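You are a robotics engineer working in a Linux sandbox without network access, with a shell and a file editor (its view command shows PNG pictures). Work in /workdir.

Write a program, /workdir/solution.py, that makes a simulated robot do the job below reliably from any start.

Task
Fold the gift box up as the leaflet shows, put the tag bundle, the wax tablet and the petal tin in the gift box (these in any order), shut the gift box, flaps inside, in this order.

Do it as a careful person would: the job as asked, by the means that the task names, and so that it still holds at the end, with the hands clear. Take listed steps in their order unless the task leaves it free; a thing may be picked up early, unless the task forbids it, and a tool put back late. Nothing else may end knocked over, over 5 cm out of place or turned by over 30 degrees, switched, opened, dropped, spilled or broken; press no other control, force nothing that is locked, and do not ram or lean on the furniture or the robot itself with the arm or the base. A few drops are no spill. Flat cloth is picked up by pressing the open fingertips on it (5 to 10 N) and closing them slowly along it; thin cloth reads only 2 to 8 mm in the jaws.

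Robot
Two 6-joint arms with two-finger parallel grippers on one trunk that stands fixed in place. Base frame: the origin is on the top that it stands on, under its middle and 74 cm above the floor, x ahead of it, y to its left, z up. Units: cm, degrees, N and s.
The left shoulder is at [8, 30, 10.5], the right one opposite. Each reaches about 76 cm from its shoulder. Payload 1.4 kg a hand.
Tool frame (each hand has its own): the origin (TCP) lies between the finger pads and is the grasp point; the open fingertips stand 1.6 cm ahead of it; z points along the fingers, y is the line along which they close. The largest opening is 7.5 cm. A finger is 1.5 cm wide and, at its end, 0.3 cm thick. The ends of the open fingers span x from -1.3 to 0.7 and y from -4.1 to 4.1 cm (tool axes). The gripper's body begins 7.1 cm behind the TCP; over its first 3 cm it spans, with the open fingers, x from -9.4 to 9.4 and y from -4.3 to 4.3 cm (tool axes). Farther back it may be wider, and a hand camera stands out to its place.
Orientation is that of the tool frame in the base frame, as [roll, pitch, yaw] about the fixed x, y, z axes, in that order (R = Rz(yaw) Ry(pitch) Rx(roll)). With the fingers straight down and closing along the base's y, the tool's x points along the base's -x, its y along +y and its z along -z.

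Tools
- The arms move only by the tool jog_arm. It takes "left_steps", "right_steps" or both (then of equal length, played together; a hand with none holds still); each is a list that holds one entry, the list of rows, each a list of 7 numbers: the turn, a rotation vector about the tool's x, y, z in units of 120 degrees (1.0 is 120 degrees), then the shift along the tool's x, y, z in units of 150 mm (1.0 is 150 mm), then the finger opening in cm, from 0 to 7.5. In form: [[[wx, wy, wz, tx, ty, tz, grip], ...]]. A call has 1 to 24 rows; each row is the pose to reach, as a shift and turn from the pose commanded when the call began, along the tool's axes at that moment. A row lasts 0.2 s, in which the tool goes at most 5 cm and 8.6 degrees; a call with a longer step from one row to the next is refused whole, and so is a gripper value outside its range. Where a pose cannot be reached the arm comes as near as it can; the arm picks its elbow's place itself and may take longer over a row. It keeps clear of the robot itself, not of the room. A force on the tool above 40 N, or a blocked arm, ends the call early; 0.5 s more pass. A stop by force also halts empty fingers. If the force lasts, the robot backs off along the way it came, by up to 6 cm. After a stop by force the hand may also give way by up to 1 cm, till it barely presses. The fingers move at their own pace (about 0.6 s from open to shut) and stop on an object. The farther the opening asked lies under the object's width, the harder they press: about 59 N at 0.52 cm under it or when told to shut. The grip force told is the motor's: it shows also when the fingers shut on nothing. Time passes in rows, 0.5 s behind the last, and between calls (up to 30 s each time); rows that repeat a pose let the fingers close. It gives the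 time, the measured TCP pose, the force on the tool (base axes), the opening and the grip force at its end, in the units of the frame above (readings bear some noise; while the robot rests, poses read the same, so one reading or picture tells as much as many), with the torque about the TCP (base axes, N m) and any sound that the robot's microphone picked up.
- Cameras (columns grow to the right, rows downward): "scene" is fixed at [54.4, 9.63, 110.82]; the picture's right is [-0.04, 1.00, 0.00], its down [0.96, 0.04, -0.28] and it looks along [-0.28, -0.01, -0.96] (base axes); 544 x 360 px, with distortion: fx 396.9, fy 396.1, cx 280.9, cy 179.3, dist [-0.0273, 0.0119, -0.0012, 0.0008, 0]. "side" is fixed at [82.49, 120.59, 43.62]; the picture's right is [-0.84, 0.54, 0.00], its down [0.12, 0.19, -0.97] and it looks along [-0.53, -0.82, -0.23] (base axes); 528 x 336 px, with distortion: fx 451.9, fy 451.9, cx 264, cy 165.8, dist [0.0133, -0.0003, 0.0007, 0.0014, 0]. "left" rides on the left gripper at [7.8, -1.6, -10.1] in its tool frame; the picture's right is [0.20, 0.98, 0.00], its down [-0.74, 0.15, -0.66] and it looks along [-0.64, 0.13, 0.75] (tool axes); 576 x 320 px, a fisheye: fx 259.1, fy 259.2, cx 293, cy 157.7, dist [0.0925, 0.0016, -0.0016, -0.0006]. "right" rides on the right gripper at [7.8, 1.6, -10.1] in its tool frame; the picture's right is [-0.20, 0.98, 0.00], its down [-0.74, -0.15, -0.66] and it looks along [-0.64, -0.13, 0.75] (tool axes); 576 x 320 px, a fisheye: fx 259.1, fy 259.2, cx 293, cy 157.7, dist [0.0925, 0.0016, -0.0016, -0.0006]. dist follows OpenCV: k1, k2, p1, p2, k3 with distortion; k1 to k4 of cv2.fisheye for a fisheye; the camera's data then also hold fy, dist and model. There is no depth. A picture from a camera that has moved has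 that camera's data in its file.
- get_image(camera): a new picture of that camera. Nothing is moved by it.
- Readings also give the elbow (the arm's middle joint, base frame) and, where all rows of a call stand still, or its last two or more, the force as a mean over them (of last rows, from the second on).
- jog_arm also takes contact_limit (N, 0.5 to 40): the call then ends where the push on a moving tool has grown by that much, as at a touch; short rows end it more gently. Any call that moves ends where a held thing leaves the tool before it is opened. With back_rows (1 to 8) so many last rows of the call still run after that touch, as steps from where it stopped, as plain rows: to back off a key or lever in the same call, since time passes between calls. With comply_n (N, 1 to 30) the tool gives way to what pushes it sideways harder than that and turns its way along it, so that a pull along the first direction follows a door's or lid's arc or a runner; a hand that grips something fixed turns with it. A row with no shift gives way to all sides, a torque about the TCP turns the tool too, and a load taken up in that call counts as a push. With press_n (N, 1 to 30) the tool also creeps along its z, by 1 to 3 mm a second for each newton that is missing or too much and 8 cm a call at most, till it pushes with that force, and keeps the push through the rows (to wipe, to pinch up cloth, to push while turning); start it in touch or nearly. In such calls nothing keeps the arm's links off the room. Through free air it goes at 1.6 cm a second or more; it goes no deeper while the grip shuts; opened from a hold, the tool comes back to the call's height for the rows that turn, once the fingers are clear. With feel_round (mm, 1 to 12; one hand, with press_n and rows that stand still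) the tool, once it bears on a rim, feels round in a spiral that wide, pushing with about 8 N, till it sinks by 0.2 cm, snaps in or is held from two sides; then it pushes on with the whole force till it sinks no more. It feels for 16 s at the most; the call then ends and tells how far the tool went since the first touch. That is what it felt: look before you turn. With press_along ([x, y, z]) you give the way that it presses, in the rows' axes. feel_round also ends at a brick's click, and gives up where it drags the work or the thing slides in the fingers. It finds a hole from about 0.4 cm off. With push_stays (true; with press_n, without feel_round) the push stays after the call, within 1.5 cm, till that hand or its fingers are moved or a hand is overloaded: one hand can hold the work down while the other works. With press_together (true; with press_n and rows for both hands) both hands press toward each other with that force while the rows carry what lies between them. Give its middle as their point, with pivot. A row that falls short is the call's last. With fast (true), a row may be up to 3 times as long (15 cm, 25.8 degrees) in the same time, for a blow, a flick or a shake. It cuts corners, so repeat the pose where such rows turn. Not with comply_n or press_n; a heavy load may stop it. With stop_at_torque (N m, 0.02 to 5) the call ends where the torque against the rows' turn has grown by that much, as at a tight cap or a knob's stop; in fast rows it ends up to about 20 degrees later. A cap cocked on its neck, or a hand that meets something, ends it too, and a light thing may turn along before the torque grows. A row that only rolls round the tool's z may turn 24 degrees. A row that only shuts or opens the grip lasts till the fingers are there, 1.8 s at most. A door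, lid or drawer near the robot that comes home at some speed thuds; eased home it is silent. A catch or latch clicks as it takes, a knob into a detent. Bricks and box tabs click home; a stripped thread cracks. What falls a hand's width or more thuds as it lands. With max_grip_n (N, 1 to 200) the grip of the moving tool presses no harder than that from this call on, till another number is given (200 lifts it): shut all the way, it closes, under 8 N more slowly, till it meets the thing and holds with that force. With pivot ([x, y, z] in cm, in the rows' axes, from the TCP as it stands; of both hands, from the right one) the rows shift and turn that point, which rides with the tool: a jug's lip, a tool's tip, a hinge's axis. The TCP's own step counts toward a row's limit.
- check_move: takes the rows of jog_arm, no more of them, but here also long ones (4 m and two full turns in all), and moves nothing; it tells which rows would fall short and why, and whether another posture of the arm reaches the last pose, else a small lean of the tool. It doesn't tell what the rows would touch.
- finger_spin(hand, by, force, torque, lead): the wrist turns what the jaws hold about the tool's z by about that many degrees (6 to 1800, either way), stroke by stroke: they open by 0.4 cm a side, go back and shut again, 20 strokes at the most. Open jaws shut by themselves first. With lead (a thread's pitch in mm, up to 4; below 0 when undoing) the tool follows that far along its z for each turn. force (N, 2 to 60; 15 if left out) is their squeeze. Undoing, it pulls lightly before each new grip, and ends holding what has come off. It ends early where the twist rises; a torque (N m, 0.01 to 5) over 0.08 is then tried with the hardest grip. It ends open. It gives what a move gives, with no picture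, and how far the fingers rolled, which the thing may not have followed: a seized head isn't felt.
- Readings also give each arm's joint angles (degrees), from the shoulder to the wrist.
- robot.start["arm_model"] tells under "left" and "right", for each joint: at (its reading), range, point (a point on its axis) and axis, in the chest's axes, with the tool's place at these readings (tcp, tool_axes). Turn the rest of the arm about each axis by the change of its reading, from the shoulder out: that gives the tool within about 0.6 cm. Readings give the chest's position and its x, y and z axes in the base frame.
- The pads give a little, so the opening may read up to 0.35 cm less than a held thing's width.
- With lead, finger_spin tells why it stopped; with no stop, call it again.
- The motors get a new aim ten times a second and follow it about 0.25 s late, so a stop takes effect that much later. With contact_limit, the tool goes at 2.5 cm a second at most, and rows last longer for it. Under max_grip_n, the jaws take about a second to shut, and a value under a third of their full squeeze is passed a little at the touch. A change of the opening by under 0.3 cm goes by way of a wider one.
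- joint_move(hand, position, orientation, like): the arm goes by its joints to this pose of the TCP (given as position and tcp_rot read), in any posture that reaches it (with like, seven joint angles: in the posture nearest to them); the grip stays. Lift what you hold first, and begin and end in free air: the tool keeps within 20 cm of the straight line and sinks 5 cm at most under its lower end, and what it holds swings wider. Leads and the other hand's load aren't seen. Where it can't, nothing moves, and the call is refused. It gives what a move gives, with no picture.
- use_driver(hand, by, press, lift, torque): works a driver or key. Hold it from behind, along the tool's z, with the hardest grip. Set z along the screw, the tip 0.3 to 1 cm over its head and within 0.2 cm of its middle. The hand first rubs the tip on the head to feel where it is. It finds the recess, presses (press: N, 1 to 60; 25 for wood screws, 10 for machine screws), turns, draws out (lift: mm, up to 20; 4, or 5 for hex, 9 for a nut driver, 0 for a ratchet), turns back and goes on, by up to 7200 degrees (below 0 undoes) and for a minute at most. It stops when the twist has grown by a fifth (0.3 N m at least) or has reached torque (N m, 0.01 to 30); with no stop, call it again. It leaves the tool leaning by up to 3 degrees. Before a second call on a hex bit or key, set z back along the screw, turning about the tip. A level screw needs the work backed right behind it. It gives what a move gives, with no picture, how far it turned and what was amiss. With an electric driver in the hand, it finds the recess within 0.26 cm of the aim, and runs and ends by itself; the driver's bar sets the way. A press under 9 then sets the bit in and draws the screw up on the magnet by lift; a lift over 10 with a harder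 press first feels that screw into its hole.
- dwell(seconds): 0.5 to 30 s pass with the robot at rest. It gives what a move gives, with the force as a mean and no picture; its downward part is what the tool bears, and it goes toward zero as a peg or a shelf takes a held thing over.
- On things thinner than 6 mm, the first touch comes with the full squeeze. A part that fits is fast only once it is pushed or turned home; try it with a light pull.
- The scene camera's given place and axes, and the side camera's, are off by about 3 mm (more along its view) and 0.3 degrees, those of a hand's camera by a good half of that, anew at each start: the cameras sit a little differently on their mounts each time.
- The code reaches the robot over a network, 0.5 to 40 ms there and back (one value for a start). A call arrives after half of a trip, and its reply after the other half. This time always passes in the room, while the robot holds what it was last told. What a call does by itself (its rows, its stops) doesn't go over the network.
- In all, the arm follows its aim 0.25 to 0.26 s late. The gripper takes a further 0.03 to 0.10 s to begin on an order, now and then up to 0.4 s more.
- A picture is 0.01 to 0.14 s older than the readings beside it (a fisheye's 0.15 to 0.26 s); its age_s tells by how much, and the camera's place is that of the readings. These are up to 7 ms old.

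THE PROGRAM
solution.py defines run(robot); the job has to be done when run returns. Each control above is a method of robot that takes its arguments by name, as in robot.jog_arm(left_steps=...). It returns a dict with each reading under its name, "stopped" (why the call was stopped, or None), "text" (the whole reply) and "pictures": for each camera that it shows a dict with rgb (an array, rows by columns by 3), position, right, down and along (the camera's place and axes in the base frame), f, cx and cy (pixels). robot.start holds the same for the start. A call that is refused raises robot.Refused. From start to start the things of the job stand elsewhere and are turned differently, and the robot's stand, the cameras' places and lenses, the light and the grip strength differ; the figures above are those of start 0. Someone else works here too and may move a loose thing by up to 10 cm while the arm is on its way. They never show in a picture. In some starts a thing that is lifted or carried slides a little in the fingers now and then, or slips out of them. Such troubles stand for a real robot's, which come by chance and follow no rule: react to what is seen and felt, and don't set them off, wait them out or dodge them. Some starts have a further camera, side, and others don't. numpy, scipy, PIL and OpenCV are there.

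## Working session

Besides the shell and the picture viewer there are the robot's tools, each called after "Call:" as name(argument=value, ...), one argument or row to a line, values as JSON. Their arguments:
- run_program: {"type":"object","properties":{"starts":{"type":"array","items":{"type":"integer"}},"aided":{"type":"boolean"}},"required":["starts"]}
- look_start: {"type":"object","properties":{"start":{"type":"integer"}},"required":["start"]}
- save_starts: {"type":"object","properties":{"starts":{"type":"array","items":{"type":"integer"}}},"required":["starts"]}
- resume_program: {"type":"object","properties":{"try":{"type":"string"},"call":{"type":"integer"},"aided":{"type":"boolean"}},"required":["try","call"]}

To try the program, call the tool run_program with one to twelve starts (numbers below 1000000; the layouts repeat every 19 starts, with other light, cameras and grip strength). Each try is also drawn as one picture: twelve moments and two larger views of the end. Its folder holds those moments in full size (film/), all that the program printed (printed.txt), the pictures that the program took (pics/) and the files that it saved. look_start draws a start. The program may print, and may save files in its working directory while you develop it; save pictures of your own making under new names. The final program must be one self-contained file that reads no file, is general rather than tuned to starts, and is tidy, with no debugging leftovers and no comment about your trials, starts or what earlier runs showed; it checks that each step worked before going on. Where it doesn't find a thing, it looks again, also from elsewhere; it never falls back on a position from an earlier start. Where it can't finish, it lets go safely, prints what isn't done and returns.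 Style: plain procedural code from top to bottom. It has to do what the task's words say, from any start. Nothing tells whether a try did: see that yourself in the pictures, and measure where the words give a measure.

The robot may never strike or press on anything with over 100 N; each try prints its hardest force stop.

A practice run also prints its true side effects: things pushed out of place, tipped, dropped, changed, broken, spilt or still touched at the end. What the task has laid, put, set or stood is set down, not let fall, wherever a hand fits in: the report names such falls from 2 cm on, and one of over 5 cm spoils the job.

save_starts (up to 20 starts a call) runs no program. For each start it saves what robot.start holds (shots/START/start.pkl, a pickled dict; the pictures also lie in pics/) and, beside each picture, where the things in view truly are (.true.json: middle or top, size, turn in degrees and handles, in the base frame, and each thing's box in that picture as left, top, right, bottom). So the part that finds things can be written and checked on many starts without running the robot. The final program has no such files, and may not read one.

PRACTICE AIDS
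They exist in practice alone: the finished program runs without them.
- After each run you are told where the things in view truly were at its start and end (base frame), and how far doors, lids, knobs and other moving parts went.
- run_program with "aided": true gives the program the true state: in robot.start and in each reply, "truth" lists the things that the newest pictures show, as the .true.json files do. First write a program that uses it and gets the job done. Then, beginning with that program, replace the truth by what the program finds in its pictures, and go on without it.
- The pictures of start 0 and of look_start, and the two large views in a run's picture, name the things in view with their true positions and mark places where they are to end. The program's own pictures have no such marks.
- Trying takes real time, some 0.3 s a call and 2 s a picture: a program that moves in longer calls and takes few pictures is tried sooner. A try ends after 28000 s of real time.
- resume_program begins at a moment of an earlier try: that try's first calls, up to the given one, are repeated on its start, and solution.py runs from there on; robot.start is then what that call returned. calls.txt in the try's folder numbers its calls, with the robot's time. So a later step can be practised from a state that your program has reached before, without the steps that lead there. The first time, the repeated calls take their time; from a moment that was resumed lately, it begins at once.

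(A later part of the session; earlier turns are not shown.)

```bash
cd /workdir; cat src/g_job.py
```

```text
# ---------------------------------------------------------------- steps
# A step has the ways to make it, notes what it is expected to bring about, and tells whether it is made.

SLOTS = {"tag bundle": [(-0.2, 5.0, 0), (0.7, 4.6, 0)], "wax tablet": [(-0.2, -5.5, 0), (1.2, -5.3, 0)], "petal tin": [(-0.2, -0.5, 90)]}


def folding(label, result, least, ways, *arguments, handy=2.8):
    """A fold is made once the angles named in its expected result add up to `least`."""
    return {"label": label, "ways": lambda: ways(*arguments), "loose": list(result), "handy": handy,
            "expect": lambda: WORLD.update(folds={**WORLD["folds"], **result}),
            "made": lambda: sum(WORLD["folds"][name] for name in result) >= least}


def shifting(goal):
    ways = ways_to_carry if is_tray() else ways_to_drag
    return {"label": "move the box within reach", "ways": lambda: ways(goal), "expect": lambda: move_box(goal), "loose": ["box"],
            "made": lambda: is_near(WORLD["box"], {"pose": goal}), "handy": 3.0}


def putting(name, label, goals, made, means):
    def expect():
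        WORLD["things"] = {**WORLD["things"], **{name: goal for _, goal in goals()[:1]}}

    return {"label": label, "ways": lambda: (way for ways in means for way in ways(name, goals())), "expect": expect, "loose": [name],
            "made": made, "handy": 3.0}


def packing(name):
    def is_packed():
        x, y, _ = apply(inverse(WORLD["box"]) @ WORLD["things"][name], filling(name)[:, :3]).T
        return -5.5 < x.min() and x.max() < 4.5 and np.abs(y).max() < 8

    def slots():
        beside_it = [apply(inverse(WORLD["box"]), WORLD["things"][other][:3, 3])[1] for other in THINGS if other != name and is_inside(other)]
        places = [(-0.2, np.mean(beside_it) - 0.25, 90)] if name == "petal tin" and len(beside_it) > 1 else SLOTS[name]
        return [(0.3 * k, WORLD["box"] @ shifted(CARD * UP) @ on_table(*place)) for k, place in enumerate(places) if stands_safely()]

    return putting(name, "put the %s in" % name, slots, is_packed, [ways_to_put])


def parking(name, ground):
    return putting(name, "move the %s aside" % name, lambda: free_spots(name, ground, 5),
                   lambda: is_inside(name) or cdist(ground, footprint(name)).min() > 2.4, [ways_to_put, ways_to_slide])


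def fetching(name):
    return putting(name, "get the %s into the open" % name, lambda: free_spots(name, swept_ground(WORLD["box"]), max(0, cramp(WORLD["things"][name]) - 2)),
                   lambda: True, [ways_to_put, ways_to_slide])


TRAY = [folding("raise a side", {("side", s): 83}, 68, ways_to_raise_side, s) for s in (1, -1)] \
    + [dict(folding("turn an ear in", {(ear, s): 81}, least, ways_to_turn_ear, (ear, s)), loose=[("side", s), (ear, s)])
       for s in (1, -1) for ear, least in (("front ear", 66), ("back ear", 76))] \
    + [folding("raise the front wall", {"front": 52, "top": 1}, 38, ways_to_raise_front),
       folding("crease the front wall's top", {"top": 47, "inner": 6}, 36, ways_to_crease_top),
       dict(folding("lock the inner wall", {"front": 89, "top": 78, "inner": 101}, 0, ways_to_roll_wall),
            made=lambda: is_tray() and WORLD["clicks"] > 1, loose=["front", "top", "inner", ("back ear", 1), ("back ear", -1)])]
BACK = [folding("raise the back wall", {"back": 48, "lid": 0}, 30, ways_to_raise_back)]
TABS = dict(TRAY[-1], label="press the tabs home", ways=ways_to_press_home, loose=["front", "top", "inner"])
LID = [folding("turn a wing in", {("wing", s): 84}, 74, ways_to_turn_wing, s) for s in (1, -1)] \
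    + [folding("turn the flap in", {"flap": 70}, 48, ways_to_turn_flap)]
SHUT = [folding("shut the lid", {"back": 87, "lid": 93}, 169, ways_to_shut, handy=1.5)]


def set_bounds(pictures):
    """The room behind, right and left that is known to be free: up to a wall that is seen, far out where the floor is seen,
    and otherwise what the robot and the things take up."""
    balls = np.vstack([arm_balls(hand, ARM[hand]["home"], WIDE) + [0, 0, 0, 1.5] for hand in HANDS]
                      + [[*ARM[hand]["points"][0], 9] for hand in HANDS] + [[*T[:3, 3], 10] for T in WORLD["things"].values()] + [[0, 0, 0, 9]])
    ahead, aside, _ = apply(inverse(WORLD["table"]), balls[:, :3]).T
    taken = {s: (s * aside + balls[:, 3]).max() for s in (-1, 1)}
    sides = [s * (most + 50 if WORLD["open"][s] else (find_wall(pictures, s) or most + 1) - 1) for s, most in taken.items()]
    WORLD["bounds"] = ((ahead - balls[:, 3]).min(), *sides)


def footprint(name, spot=None):
    return apply(WORLD["things"][name] if spot is None else spot, filling(name)[:, :3])[:, :2]


def cramp(spot):
    """How many cm nearer to the mast, an arm's foot or a wall, and farther back, a spot is than a hand would like."""
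    place, aside, (_, right, left) = spot[:2, 3], (inverse(WORLD["table"]) @ spot)[1, 3], WORLD["bounds"]
    near = max(0, 17 - np.linalg.norm(place + [2, 0]), *(21 - np.linalg.norm(place - ARM[hand]["points"][0][:2]) for hand in HANDS))
    return near + max(0, right + 13 - aside, aside + 13 - left) + max(0, 8 - place[0], abs(place[1]) - 24 - place[0]) / 3


def free_spots(name, ground, most):
    """The best few spots for a thing, with their costs: surely on the table, clear of that ground and of the other things, and cramped so much at most."""
    start, spots = WORLD["things"][name], []
    known = apply(inverse(WORLD["table"]), [0 * UP, *(T[:3, 3] for T in WORLD["things"].values()), *(ARM[hand]["points"][0] for hand in HANDS)])
    taken = np.vstack([ground] + [footprint(other) for other in THINGS if other != name])
    for way, azimuth in itertools.product((3.5, 6, 9, 13, 18, 25, 35, 50), range(0, 360, 15)):
        spot = shifted(way * heading(azimuth)) @ start
        (ahead, aside, _), clearance = apply(inverse(WORLD["table"]), spot[:3, 3]), cdist(taken, footprint(name, spot)).min()
        if known[:, 0].min() < ahead < -5.5 and known[:, 1].min() - 2.5 < aside < known[:, 1].max() + 2.5 and clearance > 3.5 and cramp(spot) <= most:
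            spots.append((way / 40 + cramp(spot) / 4 + 4 / min(clearance, 12) - 0.4, spot))
    spots.sort(key=lambda spot: spot[0])
    return [spot for k, spot in enumerate(spots) if all(np.linalg.norm(spot[1] - other) > 2 for _, other in spots[:k])][:8]


def stands_at_edge():
    """Poses of the blank with its front over the table's edge, the handiest first."""
    middle = apply(inverse(WORLD["table"]), [20, 0, 0])[1]
    return [WORLD["table"] @ shifted([-2, middle + aside, 0]) for aside in (0, 1.5, -1.5, 4, -4, 7, -7, 11, -11)]


def stands_on_table():
    """Poses of the tray on the table that it can be taken to without touching the mast, the handiest first."""
    points = np.vstack(list(box_points(np.eye(4), WORLD["folds"]).values()))
    wide = 1 if WORLD["open"][1] or not WORLD["open"][-1] else -1
    handy = [(23, -9, -90), (22, -11, -103), (21, -8, -90), (23, -4, -82), (22, -3, -120), (22, -5, -65), (19, -9, -105), (22, 4, -60)]
    others = list(itertools.product((20, 25), (-7, 0, 7), (0, -40, -85, -120)))
    for s, (x, y, yaw) in [(s, stand) for stands in (handy, others) for s in (wide, -wide) for stand in stands]:
        box = on_table(x, y * s, yaw * s)
        beyond = apply(inverse(WORLD["table"]) @ box, GRIDS["floor"])[:, 0].max()
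        if beyond < 2 and min(gap(carried(T, np.c_[points, 0 * points[:, 0]]), MAST) for T in on_the_way(box, 6)[1:]) > 0.5:
            yield box


def plan(step):
    return cheapest(map(choose, step["ways"]()))


def plan_from_here(step):
    """The best of a step's plans that begin where the hands are."""
    ways = ({hand: [option for option in options[hand] if is_near(aimed(hand), option[1][0])] for hand in options} for options in step["ways"]())
    return cheapest(map(choose, ways))


def swept_ground(goal):
    """The points of the table that the box passes low over on its way to a goal."""
    points = np.vstack(list(box_points(np.eye(4), WORLD["folds"]).values()))
    return np.vstack([apply(box, points[points[:, 2] < 4])[:, :2] for box in on_the_way(goal, 8)])


def clearing(goal):
    """The steps that move aside what lies in the box's way to a goal."""
    return [step for step in (parking(name, swept_ground(goal)) for name in THINGS) if not step["made"]()]


def state():
    return {key: WORLD[key] for key in ("box", "folds", "things")}


def rehearse(given, steps):
    """The costs of as many of the steps as could be made in a row, once the given ones are made."""
    real, costs = state(), []
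    for step in given:
        step["expect"]()
    for step in steps:
        cost = plan(step)[0]
        if cost >= IMPOSSIBLE:
            break
        costs.append(cost / step["handy"])
        step["expect"]()
    WORLD.update(real)
    return costs


def stand_cost(goal, steps):
    """What the steps would cost with the box standing there: more for things that must give way, and for steps that can't be made."""
    moves = [] if goal is WORLD["box"] else clearing(goal) + [shifting(goal)]
    costs = rehearse(moves, steps)
    ahead = rehearse([], moves) if costs else []
    if costs: print("   rehearse", goal[:2, 3], "%.0f" % yaw_of(goal), np.round(ahead, 1), np.round(costs, 1))  # DEV
    if not costs or len(ahead) < len(moves):
        return np.inf
    return 1.8 * max(costs + ahead) + 0.6 * np.mean(costs) + 0.8 * len(moves[1:]) + 3 * (1 - len(costs) / len(steps)) ** 0.5


def relocate(stands, steps):
    """Take the box to the stand that suits the steps best, if there is one."""
    cost, goal = cheapest((stand_cost(box, steps), box) for box in itertools.chain([WORLD["box"]], stands()))
    if cost < np.inf and goal is not WORLD["box"]:
        make(clearing(goal))
        attempt(shifting(goal))


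# ---------------------------------------------------------------- carrying steps out

def retire():
    """Both hands go to where they wait, the higher one first."""
    hands = sorted(HANDS, key=lambda hand: -aimed(hand)[2, 3])
    done = any(all([reach(hand, rest_stop(hand), np.inf) for hand in hands]) for _ in range(3))
    for hand in HANDS:
        ARM[hand]["slack"] = np.zeros(6)
    return done


def views(hand, count):
    """Stops with ample room from which a hand's camera sees the box, in postures as unlike each other as can be."""
    chance, shape = np.random.default_rng(0), box_shape()
    target = apply(WORLD["box"], [-3, 0, shape[0].maxes[2]])
    R, distances = Rotation.from_quat(chance.normal(size=(9000, 4))).as_matrix(), chance.uniform(20, 38, 9000)
    sights = np.outer(distances, [-0.35, 0, 0.94]) + ARM[hand]["mount"][:3, 3]
    tools = pose(R, target + chance.normal(0, [3, 3, 0], (9000, 3)) - np.einsum("nij,nj->ni", R, sights))
    qs = joints_for(hand, tools)
    good = (room(hand, qs) > 12) & (np.abs(qs[:, 0]) < 80) & (tools[:, 2, 3] > target[2] + 9) & (tools[:, 2, 2] < -0.5)
    options = [(distance / 100, [stop(T, WIDE, shape=shape)]) for distance, T in zip(distances[good], tools[good])]
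    stops = [path[0] for cost, path in shortlist(hand, options, 16 * count) if cost < 1.5]
    postures, chosen = np.array([joints_for(hand, point["pose"]) * [1, 1, 1, 1, 1, 0.6] for point in stops]), [0] * bool(stops)
    while len(chosen) < min(count, len(stops)):
        chosen.append(cdist(postures, postures[chosen]).min(1).argmax())
    return [stops[k] for k in sorted(chosen, key=lambda k: postures[k, 5])]


def tour(hand, stops, camera):
    """A camera's pictures with the hand at each of the stops that it can get to."""
    retire()
    return [look(camera) for point in stops if shortlist(hand, [(0, [dict(point, shape=box_shape())])], 1) and reach(hand, point)]


def look_round(count):
    """Pictures by each hand from so many sides of the box, and of the scene with each arm swung aside and with both at rest."""
    pictures = [picture for hand in HANDS for picture in tour(hand, views(hand, count), hand)]
    pictures += [picture for hand in HANDS for picture in tour(hand, [rest_stop(hand, 70)], "scene")]
    retire()
    return pictures + [look("scene")]


def look_aside():
    """Pictures by each hand of the table beyond its arm, which hides it from the scene's camera."""
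    return [picture for hand in HANDS for picture in tour(hand, [rest_stop(hand, 12, (-35, 32, -5, 33, 98))], hand)]


def examine(pictures, loose, other):
    """Take stock from these pictures and the scene's; failing that, look again from elsewhere."""
    return observe(pictures + [look("scene")], loose, other) or observe(look_round(2), loose, other) \
        or observe(look_aside() + look_round(1), loose, other)


def back_out(hand, path):
    """Stop pushing, take what has been lifted back the way it came, let go and draw the fingers back."""
    poses, width = [aimed(hand)], WORLD["readings"][hand + "_width"]
    grip = min(WIDE, width + 1.5 * (width > ARM[hand]["grip"] + 0.04))
    if "lifts" in path[0] and width > ARM[hand]["grip"] + 0.4:
        reached = np.argmin([np.linalg.norm(point["pose"] - poses[0]) + 0.6 * k for k, point in enumerate(path[2:])])
        poses = [point["pose"] for point in path[reached + 2:1:-1]]
    follow({hand: [stop(T, ARM[hand]["grip"], step=1.0) for T in poses]}, rest=1)
    T = aimed(hand)
    follow({hand: [stop(T, grip)]}, rest=2)
    for way in (-5 * T[:3, 2], 5 * UP, -3 * T[:3, 2], 3 * UP):
        if follow({hand: [stop(shifted(way) @ T, grip, step=1.0), stop(shifted(1.5 * way + 2 * UP) @ T, grip, step=1.0)]}):
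            break


def shut_lid(paths):
    """Plough the lid over, tuck its flap in till it is seen to be behind the front wall, and only then press the lid home."""
    behind, ahead = paths

    def run_rows(rows):
        return work({behind: lid_path(paths[behind][0]["stance"], rows), ahead: front_path(paths[ahead][0]["stance"], rows)})

    going = work({hand: path[:4 + len(PLOUGHING)] for hand, path in paths.items()})
    for _ in range(3):
        if going and run_rows(TUCKING):
            WORLD["folds"] = {**WORLD["folds"], "back": 90, "lid": 88, "flap": 88}
            observe([look(ahead), look(behind), look("scene")], ["lid", "flap"], WORLD["folds"])
            if WORLD["folds"]["lid"] > 80 and WORLD["folds"]["flap"] > 75:
                return run_rows(PRESSING)
        going = going and run_rows(LIFTING)
    return False


def perform(paths):
    """Run the working hand's path, while the other waits, holds the box down, or runs its own in step."""
    worker, helper = paths
    if len(paths[helper]) == len(paths[worker]):
        return shut_lid(paths) if "stance" in paths[worker][0] else work(paths)
    if len(paths[helper]) == 1:
        return work({worker: paths[worker]}, max_grip_n=25 if "thing" in paths[worker][0] else 200)
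    return follow({helper: paths[helper]}) and work({worker: paths[worker]}, max_grip_n=200) and follow({helper: paths[helper][-2::-1]})


def shun(paths):
    """Note that these paths have failed."""
    for hand, path in paths.items():
        ARM[hand]["failed"] = [*ARM[hand]["failed"], inverse(WORLD["box"]) @ path[0]["pose"]]


def approach(step, limit):
    """Bring the hands to a step, look again from there and plan it anew. Gives that plan, if one costs about the limit at most."""
    for _ in range(4):
        cost, paths = plan(step)
        show(step["label"], cost, paths)  # DEV
        if cost >= limit:
            break
        there = retire() and all(reach(hand, paths[hand][0]) for hand in reversed(paths))
        pictures = [look(hand) for hand in paths if len(paths[hand]) > 1]
        if examine(pictures, [name for name in step["loose"] if name in THINGS], WORLD["folds"]) and there:
            for picture in pictures:
                ARM[picture["camera"]]["slack"] = picture["slack"]
            true_cost, true_paths = plan_from_here(step)
            if true_cost > cost + 0.7: show("  anew", true_cost, true_paths)  # DEV
            if true_cost < min(cost + 2, IMPOSSIBLE):
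                return true_paths
        shun(paths)
    retire()
    return None


def attempt(step, limit=IMPOSSIBLE):
    """Run a step and look at what came of it. False if there is no way to do it, or its outcome isn't made out."""
    paths = approach(step, limit)
    if not paths:
        return False
    before, busy = state(), [hand for hand in paths if len(paths[hand]) > 1]
    WORLD["clicks"] *= is_tray()
    performed, other = perform(paths), before["folds"]
    step["expect"]()
    if not performed:
        print("   FAILED")  # DEV
        other = WORLD["folds"]
        WORLD.update(before)
        for hand in busy:
            back_out(hand, paths[hand])
    pictures = [look(hand) for hand in busy]
    retire()
    seen = examine(pictures, step["loose"], other)
    tell("after " + step["label"], full=True)  # DEV
    shun(paths)
    if step["made"]():
        for hand in HANDS:
            ARM[hand]["failed"] = []
    if not seen:
        raise Unfinished("could not see what came of trying to " + step["label"])
    return True


def get_at(steps, stands):
    """Attempt the first of the steps. Where that isn't handy, its thing is first slid into the open, or the box moved."""
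    names, limit = [name for name in THINGS if name in steps[0]["loose"]], steps[0]["handy"]
    for more in range(3):
        fetches = [fetching(name) for name in names if more or cramp(WORLD["things"][name]) > 3.5]
        if attempt(steps[0], limit + more) or any(map(attempt, fetches)) and attempt(steps[0], limit + more):
            return True
        relocate(stands, fetches * (more == 1) + steps)
    return attempt(steps[0])


def make(steps, stands=list):
    """Make the steps in their order, each till it is seen to be made."""
    tries = [0] * len(steps)
    while due := [k for k, step in enumerate(steps) if not step["made"]()]:
        step, tries[due[0]] = steps[due[0]], tries[due[0]] + 1
        if tries[due[0]] > 4 or not get_at([steps[k] for k in due], stands):
            raise Unfinished("could not " + step["label"])


# ---------------------------------------------------------------- the job

def calibrate():
    """Look at the flat blank from all round, to learn where the hands truly are. Gives the pictures once they all agree."""
    for _ in range(3):
        pictures = look_round(6)
        search_box(pictures[-1:], range(-180, 180, 15))
        fit_calibration(pictures)
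        print("cal", len(pictures), np.array([outline_share([picture]) for picture in pictures]), ARM["left"]["errors"][:9], ARM["right"]["errors"][:9])  # DEV
        cameras = [picture["camera"] for picture in pictures]
        if min(map(cameras.count, HANDS)) > 2 and all(outline_share([picture]) > 0.5 for picture in pictures):
            return pictures
        for hand in HANDS:
            set_errors(hand, np.zeros(15))
    raise Unfinished("could not make out the flat gift box")


def survey(robot):
    """Find the blank, the table's edge and the things."""
    WORLD.update(robot=robot, readings=dict(robot.start), slip=np.zeros(6), box=np.eye(4), folds=dict.fromkeys(FOLDS, 0.0), things={}, clicks=0)
    for hand in HANDS:
        set_up_arm(hand, robot.start)
    scene = develop(robot.start["pictures"]["scene"], "scene")
    search_box([scene], range(-180, 180, 15))
    WORLD["table"], WORLD["open"] = find_table(scene)
    set_bounds([scene])
    pictures = calibrate()
    for name in THINGS:
        if not (find_thing(pictures[::-1], name, 65) or find_thing(look_aside() + look_round(1), name, 65)):
            raise Unfinished("could not find the " + name)
    checked(pictures, list(THINGS), dict(WORLD), WORLD["folds"], True)  # DEV
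    set_bounds(pictures)


def pack():
    """Put the oblong things in, the handier first, or failing that the other, and the tin between them. Gives those steps."""
    oblong = sorted(("tag bundle", "wax tablet"), key=lambda name: cramp(WORLD["things"][name]))
    steps = [packing(name) for name in (*oblong, "petal tin")]
    try:
        make(steps, stands_on_table)
    except Unfinished:
        make([steps[1], steps[0], steps[2]], stands_on_table)
    return steps


def run(robot):
    try:
        survey(robot)
        make(TRAY, stands_at_edge)
        make(BACK, stands_on_table)
        attempt(TABS)
        make(TRAY[-1:] + LID, stands_on_table)
        make(pack() + LID + SHUT, stands_on_table)
        print("Done: the gift box is folded, packed and shut.")
    except Unfinished as reason:
        print("Not done: %s." % reason)
```

```bash
cd /workdir; cat src/f_fold.py
```

```text
# ---------------------------------------------------------------- ways to fold
# Each of the ways_to_... yields alternatives: for the working hand and then the other, a list of (cost, path) options.

FRONT_WALL = ["inner", "top", "front", ("front ear", 1), ("front ear", -1)]


def at_box(R, place, grip=0.0, push=(0, 0, 0), step=2.0, point=TIP, **more):
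    """A stop given in the box's frame."""
    return stop(WORLD["box"] @ placed(R, place, point), grip, WORLD["box"][:3, :3] @ push, step, **more)


def beside(point, shift, grip=None, **more):
    """A stop without push, shifted along the box's axes from another."""
    T = shifted(WORLD["box"][:3, :3] @ shift) @ point["pose"]
    return stop(T, point["grip"] if grip is None else grip, **more)


def nearest_first(place):
    """The hands in the order of their distance from a place."""
    return sorted(HANDS, key=lambda hand: np.linalg.norm((place - ARM[hand]["points"][0])[:2]))


def across(s, lean, pitch=0.0):
    """The fingers down and closing along the box's x, the camera toward side s, leaning to that side and pitched forward."""
    return turn([0, 1, 0], pitch) @ facing(heading(-90 * s, 90 - lean), heading(90 * s))


def leanings(hand, place, dips=(75, 62, 50)):
    """Orientations in the box's frame round the one that comes naturally to a hand at that place."""
    away = np.asarray(place, float)[:2] - apply(inverse(WORLD["box"]), ARM[hand]["points"][0])[:2]
    azimuth = np.degrees(np.arctan2(away[1], away[0]))
    return [facing(heading(azimuth + swerve, dip), heading(azimuth + swerve, dip + 90)) @ turn(UP, roll)
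            for dip in dips for swerve in (-80, -40, 0, 40, 80) for roll in (-110, -80, -45, 0, 45, 80, 110)]


def rest_stop(hand, swung=0, posture=(-15, 0, -5, 0, 0)):
    """Where a hand waits, raised and swung inward by so many degrees."""
    return stop(true_pose(hand, ARM[hand]["home"] + [swung, *posture]), ARM[hand]["grip"])


def resting(hand):
    return [(0, [rest_stop(hand)]), (0.4, [rest_stop(hand, -20)])]


def overhang(place):
    """How far a place on the box lies beyond the table's edge."""
    return apply(inverse(WORLD["table"]) @ WORLD["box"], [*place, 0])[0]


def stands_safely():
    return max(map(overhang, PANELS["floor"][3])) < 3.5


def holding(hand, places, folds):
    """Options for pressing the card on the table with the shut fingertips while the box goes through folds."""
    flat = ["floor", "back", "lid"] if WORLD["folds"]["back"] < 10 else ["floor"]
    now, later = box_shape(touched=flat), swept(folds, flat)
    for place in places:
        if overhang(place) < -0.8:
            for R in leanings(hand, place):
                yield 0.0, [at_box(R, [*place, 7], shape=now), at_box(R, [*place, CARD + 0.1], step=1.0, shape=now),
                            at_box(R, [*place, CARD], push=-22 * UP, shape=later)]


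def stages(*folds):
    """The box's folds in small steps through the given changes."""
    marks = list(itertools.accumulate(folds, lambda done, more: {**done, **more}, initial=WORLD["folds"]))[1:]
    steps = marks[:1]
    for a, b in zip(marks, marks[1:]):
        count = 1 + int(sum(abs(b[name] - a[name]) for name in b) / 21)
        steps += [{name: a[name] * (1 - t) + b[name] * t for name in b} for t in np.linspace(0, 1, count + 1)[1:]]
    return steps


def on_the_way(goal, count):
    """Poses of the box from where it stands to a goal."""
    return [WORLD["box"] @ nudge(between(WORLD["box"], goal) * t) for t in np.linspace(0, 1, count + 1)]


def ways_to_drag(goal):
    """Both hands press on the flat blank and slide it; they go a little farther, since the fingertips creep on it."""
    options = {hand: [] for hand in HANDS}
    shape = box_shape(touched=[name for name, T in panel_poses(WORLD["folds"]).items() if T[2, 2] > 0.98])
    for hand, (x, y) in itertools.product(HANDS, ((-1, 7.5), (-4.5, 7.5), (-2, 3.5), (-15, 7.5))):
        place = [x, y * SIDE[hand], CARD]
        tips = [apply(box, place) for box in on_the_way(goal, 3)]
        tips[-1] += 0.05 * (tips[-1] - tips[0])
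        push = 4 * unit(tips[-1] - tips[0]) - 10 * UP
        for R in leanings(hand, place, (85, 74, 62)):
            poses = [placed(WORLD["box"][:3, :3] @ R, tip, TIP) for tip in tips]
            path = [stop(poses[0], 0, step=1.0, shape=shape), stop(poses[0], 0, push * UP, rest=0)]
            path += [stop(T, 0, push, 0.7, insist=np.array([6, 6, 0])) for T in poses[1:] + 3 * poses[-1:]]
            path += [stop(poses[-1], 0, push * UP), stop(poses[-1], 0)]
            cost = (7.5 - y - x) / 12 + 6 * (1 + R[2, 2]) + max(0, -R[2, 0])
            options[hand].append((cost, [beside(path[0], 5 * UP), *path, beside(path[-1], 5 * UP)]))
    yield options


def ways_to_raise_side(s):
    """A fingertip goes under the side where it overhangs the table, and bends it up and well over."""
    folds = stages({}, {("side", s): 140})
    arc = [(FLANK + 3.2 * heading(angle)[0], CARD / 2 + 3.2 * heading(angle)[1], inward, down, 0.5) for angle, inward, down in
           ((0, 0, -1), (30, 1, -2), (60, 2, -1.5), (90, 3, 0), (115, 3, 1.5), (135, 3, 4), (142, 5, 7), (110, 0, 0), (80, 0, 0))]
    way = [(15, 6, 0, 0, 2), (15, 1.6, 0, 0, 1.5), (15, -2.8, 0, 0, 1.5), (12.3, -2.8, 0, 0, 1), *arc, (11.5, 3.3, 0, 0, 1), (11.5, 7, 0, 0, 2)]
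    for hand in (NEAR[s], NEAR[-s]) if overhang((3.0, 14 * s)) > 0 else ():
        options = []
        for swerve, dip in itertools.product((-40, -20, 0, 20, 40), (35, 45, 52)):
            R = facing(heading((swerve - 90) * s, dip), heading(180))
            path = [at_box(R, [4.4 + min(z, 0) * R[0, 2] / R[2, 2], y * s, z], 0, [0, -inward * s, -down], step) for y, z, inward, down, step in way]
            for point in path[4:9]:
                point.update(insist=4)
            path[10].update(rest=1, wait=30)
            options.append((abs(swerve) / 40 + abs(dip - 45) / 25, path))
        yield {hand: options, OTHER[hand]: holding(OTHER[hand], [(-1, -4 * s), (-4, -4 * s)], folds)}


def twisting(name, marks, grips, seconds):
    """Options for gripping a panel and carrying it through the folds of `marks`, holding the last but one for some seconds.
    A grip is a cost, a place on the flat blank and the fingers' heading there."""
    folds, peak = stages(*marks), len(stages(*marks[:-1])) - 1
    poses = [WORLD["box"] @ panel_poses(each)[name] for each in folds]
    shapes = [box_shape(each, [name]) for each in folds]
    options, back, card = [], shifted([0, 0, -4.5]), (0.08, 0.6)
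    now, shape = WORLD["box"] @ panel_poses(WORLD["folds"])[name], box_shape()
    for (cost, place, azimuth), flip in itertools.product(grips, (90, -90)):
        grip = placed(facing(heading(azimuth), heading(azimuth + flip)), [*place, CARD / 2], TIP)
        held = [stop(T @ grip, 0.0, step=1.0, shape=shape) for T, shape in zip(poses, shapes)]
        entry = placed(held[0]["pose"][:3, :3], apply(now @ grip, TIP), TIP)
        before = [stop(entry @ back, 4.0, shape=shape), stop(entry, 4.0, step=1.0, shape=shape, rest=1)]
        after = [dict(held[-1], grip=2.0, rest=1), dict(held[-1], pose=held[-1]["pose"] @ back, grip=2.0)]
        held[0].update(rest=2, width=card)
        held[peak].update(rest=2, width=card, wait=seconds)
        held[-1].update(rest=0)
        options.append((cost, before + held + after))
    return options


def ways_to_turn_ear(name):
    """A hand grips the ear from above and turns it well past square; it may lean the side inward meanwhile."""
    s, end = name[1], 1 if name[0] == "front ear" else -1
    for lean, first, hand in itertools.product((0, 16), (0, 22), (NEAR[s], NEAR[-s])):
        marks = [{name: max(first, WORLD["folds"][name]), ("side", s): WORLD["folds"]["side", s] + lean}, {name: 140}, {name: 82}]
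        grips = [((2 * lean + first + abs(slant)) / 100, (end * x, 11.2 * s), slant - 90 * s) for x in (8.5, 9.1) for slant in range(-45, 46, 15)]
        places = [(x, y * SIDE[hand]) for x, y in ((0, -5.5), (-3, -5.5), (-9, -5.5), (-15, -5.5), (-19, 0))]
        yield {hand: twisting(name, marks, grips, 15), OTHER[hand]: holding(OTHER[hand], places, stages(*marks))}


def ways_to_raise_front():
    """A finger slips under the overhanging front from the side and swings it upright."""
    folds = stages({}, {"front": 92})
    for hand in nearest_first(WORLD["box"][:3, 3]) if overhang((FRONT, 0)) > 0 else ():
        s, options, knuckle = SIDE[hand], [], np.array([0, 0, -1.6])
        for swerve, dip in itertools.product((0, 15, -15, 30), (30, 40)):
            R = facing(heading((swerve - 90) * s, dip), heading(180))
            path = []
            for angle, y, force in ((-5, 13.5, 0), (-5, 8.75, 0), (0, 8.75, 0), (15, 8.75, 1), (30, 8.75, 2), (45, 8.75, 2), (60, 8.75, 2),
                                    (75, 8.75, 2), (86, 8.75, 2), (94, 8.75, 2), (60, 8.75, 0), (30, 8.75, 0), (30, 13.5, 0)):
                T = panel_poses({"front": angle})["front"]
                under = apply(T, [13.3, y * s, -np.interp(angle, [0, 45, 90], [1.7, 1.4, 0.6])])
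                path.append(at_box(R, under, 0, force * T[:3, 2], 0.8 if path else 2, knuckle, **({"insist": 5} if force else {})))
            path[9].update(wait=10)
            above = at_box(R, [13.3, 13.5 * s, 8], point=knuckle)
            options.append((abs(swerve) / 60, [above, *path, above]))
        yield {hand: options, OTHER[hand]: holding(OTHER[hand], [(0.3, -4 * s), (-0.7, -4 * s)], folds)}


def ways_to_crease_top():
    """A hand grips the inner wall from above and tips it over. It pushes inward and down, so that the lower of the two creases gives."""
    for total, front in ((85, 68), (80, 65), (75, 60)):
        marks = [{"front": 86, "top": 2, "inner": 2}, {"front": 92, "top": 40, "inner": 10},
                 {"front": front, "top": total - 10, "inner": 10}, {"front": 58, "top": total / 2, "inner": 3}]
        folds, count = stages(*marks), len(stages(*marks[:-1]))
        out = apply(panel_poses(WORLD["folds"])["inner"], [15.5, 0, 0])[0] - apply(panel_poses(folds[0])["inner"], [12.6, 0, 0])[0] - 1.3
        for hand in HANDS:
            s, options = SIDE[hand], []
            grips = [(abs(slant) / 100 + (85 - total) / 20, (12.6, y * s), 180 + slant * s) for slant in (-15, 0, 15, 30, 45) for y in (2, 5)]
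            for cost, path in twisting("inner", marks, grips, 20):
                for point, fold in zip(path[2:], folds[:count]):
                    push = [np.interp(fold["front"], [75, 88], [0.5, 6]), 0, np.interp(fold["top"], [2, 30], [2, 6])]
                    point.update(push=-WORLD["box"][:3, :3] @ push, insist=2)
                entry = [beside(path[2], [out, 0, up], 6.0, step=1.0, shape=path[2]["shape"]) for up in (4.5, 0)]
                options.append((cost, [*entry, stop(path[2]["pose"], 2.0, -3 * WORLD["box"][:3, 0], 1.0, rest=1), *path[2:]]))
            yield {hand: options, OTHER[hand]: holding(OTHER[hand], [(-3, -4 * s), (-1, -4 * s), (-2, -6 * s)], folds)}


def pressing_home(above, **more):
    """From a stop above the double front wall, the fingertips press on its top, which drives its tabs into their slots."""
    down = 4.5 - apply(above["pose"], TIP)[2]
    return [beside(above, (down + up) * UP, 0.3, push=-force * UP, rest=1, **more) for up, force in ((1.5, 0), (0.1, 0), (0, 11), (0.1, 0))] \
        + [beside(above, (down + 4.5) * UP)]


def ways_to_roll_wall():
    """One fingertip draws the inner wall over and down; the jaws then pinch both walls, and slide down them to push the tabs home.
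    Unless these click, the jaws slide down again, then more firmly, and at last press on the wall's top."""
    folds = stages({}, {"front": 90, "top": 70}, {"top": 90, "inner": 90})
    shape = box_shape(touched=FRONT_WALL)
    top, inner = WORLD["folds"]["top"], WORLD["folds"]["inner"]
    spots = [apply(panel_poses({"front": front, "top": top + more, "inner": inner})["inner"], [13.8, 0, 0])[::2]
             for front, more in ((WORLD["folds"]["front"], 0), (62, 3), (80, 8), (90, 20))]
    way = [(spots[0][0] + 1.2, 10, 5, 0, 0), (*spots[0] + [1.2, 0.2], 5, 0, 0), (*spots[1], 5, 1, 0), (*spots[2], 5, 2, 0), (*spots[3], 5, 3, 2),
           (2.6, min(4.9, spots[3][1]), 5, 2, 6)]
    if top + inner > 100:
        x, _, z = apply(panel_poses(WORLD["folds"])["front"], [9.6, 0, 0])
        way = [(x - 4.8, 10, WIDE, 0, 0), (x - 4.8, max(z, 1), WIDE, 0, 0), (1.5, 2.8, 7, 2, 0), (-0.4, 3.4, 7, 4, 0), (0.2, 3.9, 6.4, 4, 0)]
    way += [(2.7, 3.8, 4.6, 0, 8), (3.0, 2.8, 3.7, 0, 9), (3.6, 1.9, 3.0, 0, 9), (4.2, 1.4, 2.3, 0, 6), (4.7, 1.1, 1.7, 0, 3)]
    pinch = [(5.9, 1.2, 0.2, 0), (5.5, 1.2, 0.2, 0), (6.3, 1.2, 0.2, 0), (5.9, 1.2, 0.87, 0), (5.9, 0.7, 0.87, 12),
             (6.1, 0.5, 0.87, 18), (5.9, 0.6, 0.87, 0)]
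    again = [(4.7, 1.1, 3.6, 0), (5.6, 1.1, 1.8, 0), *pinch, (5.9, 1, 1.5, 0), (5.9, 2.4, 1.5, -4), (5.9, 2.2, 0.78, 0), (5.9, 1.6, 0.78, 13),
             (5.9, 1, 0.78, 20), (6.1, 0.6, 0.78, 22), (5.7, 0.6, 0.78, 22), (5.9, 0.8, 0.78, 0)]
    for hand in nearest_first(WORLD["box"][:3, 3]):
        s, options = SIDE[hand], []
        for lean, y in itertools.product((0, 12, 24, 36), (0, 2)):
            R = across(s, lean)
            path = [at_box(R, [x, y * s, z], grip, [-back, 0, -down], 0.8, TIP - R[0] * grip / 2, shape=shape) for x, z, grip, back, down in way]
            for k, point in enumerate(path[3:]):
                point.update(insist=np.array([1, 1, 6]) if k in (2, 3) else 6)
            path += [at_box(R, [x, y * s, z], grip, -down * UP, rest=1, width=(0.6, 2.2)) for x, z, grip, down in pinch]
            path += [at_box(R, [x, y * s, z], grip, -down * UP, rest=1, unless=2) for x, z, grip, down in again]
            path += [at_box(R, [5.9, y * s, 1.3], 3.0, rest=1, shape=shape), at_box(R, [5.9, y * s, 7], 3.0, rest=0)]
            options.append((lean / 100 + y / 10, path + pressing_home(path[-1], unless=2)))
        yield {hand: options, OTHER[hand]: holding(OTHER[hand], [(-3, -2 * s), (-3, -5 * s), (-1.5, -5 * s)], folds)}


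def handling(motions):
    """Options for gripping the double front wall and taking the tray through a motion: a cost, and poses with a downward push."""
    shape = box_shape(touched=FRONT_WALL)
    for (cost, motion), s, lean, y in itertools.product(motions, (1, -1), (0, 15, 30, 45), (0, 4)):
        grip = placed(across(s, lean), [5.9, y * s, 2.3], TIP)
        held = [stop(box @ grip, 0.3, -down * UP, 1.2) for box, down in motion]
        for point in (held[0], held[-1]):
            point.update(rest=2, width=(0.6, 1.5))
        before = [beside(held[0], 6 * UP, 3.0, shape=shape, lifts=True), beside(held[0], 0 * UP, 2.2, step=1.0, rest=1, shape=shape)]
        yield cost + lean / 100 + y / 10, before + held + [beside(held[-1], 0 * UP, 2.8, rest=2), beside(held[-1], 6 * UP, 2.8, step=1.2)]


def ways_to_carry(goal):
    boxes = on_the_way(goal, 4)
    motion = [(box, 0) for box in [boxes[0], *(shifted(0.4 * UP) @ box for box in boxes), goal]]
    for hand in nearest_first(apply(goal, [FRONT, 0, 0])):
        yield {hand: handling([(0, motion)]), OTHER[hand]: resting(OTHER[hand])}


def ways_to_raise_back():
    """The tray is tipped over on its back wall, which the table holds flat, and comes back far enough ahead for the rising lid to clear the mast."""
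    motions, clear = [], np.clip(32 + inverse(WORLD["box"])[0, 3], 0, 3.5) * np.repeat([0, 1, 0], [6, 4, 1])
    for top, ahead in itertools.product((90, 80, 70), (0, 3, 6)):
        angles = top * np.array([0, 0.15, 0.35, 0.55, 0.8, 1, 0.8, 0.55, 0.35, 0.15, 0])
        motion = [(WORLD["box"] @ shifted([x, 0, 0]) @ about([-FRONT, 0, CARD / 2], [0, -1, 0], angle), down)
                  for x, angle, down in zip(np.maximum(ahead * angles / 90, clear), angles, (0, 6, 10, 10, 10, 10, 1, 0, 0, 0, 0))]
        motions.append(((90 - top) / 12 + ahead / 10, motion))
    for hand in HANDS:
        options = list(handling(motions))
        for _, path in options:
            path[7].update(rest=1, wait=30)
        yield {hand: options, OTHER[hand]: resting(OTHER[hand])}


def ways_to_press_home():
    """Tipping the tray may draw the front wall's tabs, so they are pressed home once more."""
    shape = box_shape(touched=FRONT_WALL)
    above = [(lean / 50 + y / 10, at_box(across(s, lean), [5.9, y * s, 8], 0.3, shape=shape)) for s in (1, -1) for lean in (0, 15, 30) for y in (0, 2)]
    for hand in nearest_first(apply(WORLD["box"], [FRONT, 0, 0])):
        helps = holding(OTHER[hand], itertools.product((-3, -1.5), (-5, -2, 2, 5)), [{}]) if overhang((FRONT, 0)) > -2 else resting(OTHER[hand])
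        yield {hand: [(cost, [point] + pressing_home(point, shape=shape)) for cost, point in above], OTHER[hand]: helps}


def floor_places(y):
    return [(3, y), (0.5, y), (-2.5, y)]


def ways_to_turn_wing(s):
    """A hand grips the wing from the flap's end and turns it as far as it goes."""
    name = ("wing", s)
    for hand in nearest_first(apply(WORLD["box"], [-18, 10 * s, 0])):
        options = []
        for first in (20, 32):
            marks = [{name: max(first, WORLD["folds"][name])}, {name: 143}, {name: 88}]
            options += twisting(name, marks, [(first / 100, (-18, 10.9 * s), -slant * s) for slant in (8, 15, 21, 26)], 30)
        yield {hand: options, OTHER[hand]: holding(OTHER[hand], floor_places(-3 * s), stages(*marks))}


def ways_to_turn_flap():
    """A hand grips the flap by its edge and turns it over while it lowers the lid."""
    back, lid = WORLD["folds"]["back"], WORLD["folds"]["lid"]
    for share, hand in itertools.product((0.75, 0.5, 0.25), nearest_first(apply(WORLD["box"], [-18, 0, 0]))):
        marks = [{"flap": max(20, WORLD["folds"]["flap"])}, {"flap": 126, "back": back * share, "lid": lid * share},
                 {"flap": 72, "back": back * 0.9, "lid": lid}]
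        grips = [(abs(slant) / 100 + abs(y) / 20 + 1.5 - 2 * share, (-23.2, y), slant) for slant in range(-45, 46, 15) for y in (-4, 0, 4)]
        yield {hand: twisting("flap", marks, grips, 8), OTHER[hand]: holding(OTHER[hand], floor_places(3) + floor_places(-3), stages(*marks))}


# Shutting, row by row. The hand on the lid: the back wall's and the lid's angle, its opening, its push ahead and down.
# The hand in front: its place ahead and up, its push back and down. Last, what is done at that stop.
PLOUGHING = [(50, 0, 0, 0.5, 0, 6.6, 2.7, 0.5, 0, {"rest": 0}),
             (65, 1, 0, 1, 1, 6.6, 2.7, 1, 0, {"insist": 2}),
             (78, 2, 0.8, 2, 1.5, 6.6, 2.7, 1.5, 0, {"insist": 2}),
             (90, 4, 1.6, 3, 2, 6.6, 2.7, 2.5, 0, {"insist": 3}),
             (90, 14, 2.4, 4.5, 2.5, 6.6, 2.7, 4, 0, {"insist": 4}),
             (90, 28, 3.2, 4.5, 3.5, 6.6, 2.7, 4, 0, {"insist": 5}),
             (90, 45, 4.2, 4.5, 4, 6.6, 2.7, 4, 0, {"insist": 5}),
             (90, 55, 5.5, 4.5, 4, 6.6, 2.7, 4, 0, {"insist": 5}),
             (90, 60, 6.8, 4, 4, 6.6, 2.7, 4, 0, {"insist": 5}),
             (90, 60, 6.8, 0.5, 4, 6.6, 2.7, 0, 0, {}),
             (90, 60, 6.6, 0.5, 4, 9, 3.5, 0, 0, {}),
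             (90, 60, 6.6, 0.5, 4, 9, 9, 0, 0, {"insist": 3})]
TUCKING = [(90, 60, 6.6, 0.5, 4, 8.5, 6.3, 0, 0, {"insist": 3}),
           (90, 60, 6.6, 0.5, 4, 6.6, 6.3, 0, 0, {"insist": 3}),
           (90, 60, 6.6, 1.5, 4, 5.4, 6.2, 3, 0, {"insist": 3}),
           (90, 62, 6.6, 3, 5, 4.4, 5.8, 5, 0, {"insist": 3}),
           (90, 68, 6.6, 3, 7, 4.5, 4.8, 5, 1, {"insist": 3}),
           (90, 76, 6.6, 3, 12, 4.6, 4.7, 5, 1, {"insist": 3}),
           (90, 84, 6.6, 3, 17, 4.8, 4.7, 4, 1, {"insist": 3}),
           (90, 88, 6.6, 3, 19, 5.0, 4.8, 3, 0, {"insist": 3}),
           (90, 88, 6.6, 3, 7, 5.0, 4.8, 3, 0, {}),
           (90, 88, 6.6, 0.5, 6, 7.5, 5.5, 0, 0, {}),
           (90, 88, 6.6, 0.5, 5, 9, 9, 0, 0, {"rest": 2})]
LIFTING = [(90, 56, 6.6, 0.5, 0, 9, 9, 0, 0, {"rest": 2})]
PRESSING = [(90, 92, 6.6, 0.5, 12, 9, 9, 0, 0, {"rest": 1, "wait": 30}),
            (90, 92, 6.6, 0, 0, 9, 9, 0, 0, {}),
            (84, 75, 7.5, 0, 0, 9, 9, 0, 0, {})]


def on_lid(stance, back, lid, along, off, grip=0.0, push=(0, 0, 0), **more):
    R = across(*stance, -np.interp(back + lid, [45, 80, 150, 180], [52, 33, 33, 13]))
    spot = apply(panel_poses({"back": back, "lid": lid})["lid"], [-10.55 - along, 0, -off])
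    return at_box(R, spot, grip, push, 0.8, TIP + [0, np.sign(R[0, 1]) * (grip / 2 + 0.15), 0], stance=stance, **more)


def lid_path(stance, rows, bent=0.0):
    """One fingertip ploughs the lid over till the other stands behind the back wall.
    A lid that is soft from being bent is pushed near its crease, so that the back wall rises first."""
    return [on_lid(stance, back, max(lid, min(60, bent + lid / 4)), np.interp(lid, [28, 60], [np.interp(bent, [8, 30], [6, 1.5]), 6]), 0,
                   grip, [ahead, 0, -down], **more) for back, lid, grip, ahead, down, *_, more in rows]


def in_front(stance, x, z, back=0.0, down=0.0):
    return at_box(across(*stance, 22), [x, 0, z], 0, [-back, 0, -down], 1.0, stance=stance)


def front_path(stance, rows):
    return [in_front(stance, *row[5:9]) for row in rows]


def ways_to_shut():
    """One hand brings the lid over, while the other backs the front wall, tucks the flap in and presses the lid home."""
    back, lid = WORLD["folds"]["back"], WORLD["folds"]["lid"]
    rows = [(max(back, first), *row) for first, *row in PLOUGHING] + TUCKING + PRESSING
    behind, ahead = [], []
    for stance in itertools.product((1, -1), (0, 15, 30)):
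        path = [on_lid(stance, back, lid, along, off) for along, off in ((13, 3.5), (12, 3.5), (11, 3.3), (8, 1.5))] + lid_path(stance, rows, lid)
        path[0].update(shape=box_shape())
        behind.append((stance[1] / 40, path))
        ahead.append((stance[1] / 40, [in_front(stance, x, z) for x, z in ((9, 8), (8, 2.7), (6.6, 2.7), (6.6, 2.7))] + front_path(stance, rows)))
    for hand in nearest_first(apply(WORLD["box"], [-18, 0, 0])) if stands_safely() else ():
        yield {hand: behind, OTHER[hand]: ahead}


def ways_to_put(name, goals):
    """A hand grips a thing across its width, carries it round its own base, no higher than it must, and sets it down at one of the goals."""
    start, (length, width, _), shape = WORLD["things"][name], THINGS[name], box_shape(touched=["floor"])
    for hand in nearest_first(start[:3, 3]):
        base, options = complex(*ARM[hand]["points"][0][:2]), []

        def polar(T):
            away = complex(*T[:2, 3]) - base
            return np.array([abs(away), np.angle(away, deg=True), (yaw_of(T) - np.angle(away, deg=True)) % 360])

        for (cost, goal), flip, end, lean in itertools.product(goals, range(0, 360, 180 if length > width else 45), (0, 180), (0, 15, -12, 30, -24, 45)):
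            first, last = start @ on_table(0, 0, flip), goal @ on_table(0, 0, end)
            way = [on_table(base.real, base.imag, swung) @ on_table(radius, 0, rolled) for radius, swung, rolled in np.linspace(polar(first), polar(last), 9)]
            above = [shifted(np.interp(shape[0].query(T[:3, 3] + HEIGHT * UP)[0], [9, 13], [5.3, 2.6]) * UP) @ T for T in way]
            R = facing(heading(180, 90 - lean), heading(0))
            grip = placed(R, [0, 0, 0.4 + 0.6 * abs(R[2, 2]) + 0.8 * abs(R[2, 0])], [-0.25, 0, 1.0])
            tight, gripped = width - 1.2, {"rest": 2, "width": (width - 0.6, width + 0.4)}
            path = [stop(shifted(6 * UP) @ first @ grip, WIDE, thing=name, lifts=True), stop(first @ grip, min(WIDE, width + 2.5), step=1.0, rest=1),
                    dict(stop(first @ grip, tight, **gripped), rest=7), *(stop(T @ grip, tight, load=T) for T in above),
                    stop(shifted(0.8 * UP) @ last @ grip, tight, step=1.0), stop(last @ grip, tight, -2 * UP, 0.4, **gripped),
                    stop(last @ grip, width + 0.5, rest=2), stop(shifted(7 * UP) @ last @ grip, width + 0.5, step=1.0)]
            path[-5].update(gripped)
            options.append((cost + abs(lean) / 50 + np.abs(polar(first) - polar(last))[2] / 600, [dict(point, shape=shape) for point in path]))
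        yield {hand: options, OTHER[hand]: resting(OTHER[hand])}


def ways_to_slide(name, goals):
    """The shut fingertips press lightly on a thing's middle, or else on its leading rim, and draw it along the table to one of the goals."""
    start, shape = WORLD["things"][name], box_shape()
    for hand in nearest_first(start[:3, 3]):
        options = []
        for (cost, goal), share, R in itertools.product(goals, (0, 1), leanings(hand, apply(inverse(WORLD["box"]), start[:3, 3]), (115, 100, 80, 60))):
            way = unit((goal - start)[:3, 3])
            rim = max(apply(start, filling(name)[:, :3] + 0.9 * UP), key=lambda spot: spot @ way - abs(np.cross(spot - start[:3, 3], way)[2]) / 2)
            touch = placed(WORLD["box"][:3, :3] @ R, share * rim + (1 - share) * apply(start, THINGS[name][2] * UP) - 0.4 * way, TIP)
            drawn = [stop(T @ inverse(start) @ touch, 0, 2.5 * way - 7 * UP, 0.7, load=T) for T in np.linspace(start, goal, 4)[1:]]
            path = [stop(touch, 0, step=1.0), stop(touch, 0, -7 * UP, rest=0), *drawn, dict(drawn[-1], push=-7 * UP, rest=1), stop(drawn[-1]["pose"], 0)]
            options.append((cost + share, [dict(point, shape=shape) for point in [beside(path[0], 5 * UP, thing=name), *path, beside(path[-1], 5 * UP)]]))
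        yield {hand: options, OTHER[hand]: resting(OTHER[hand])}
```

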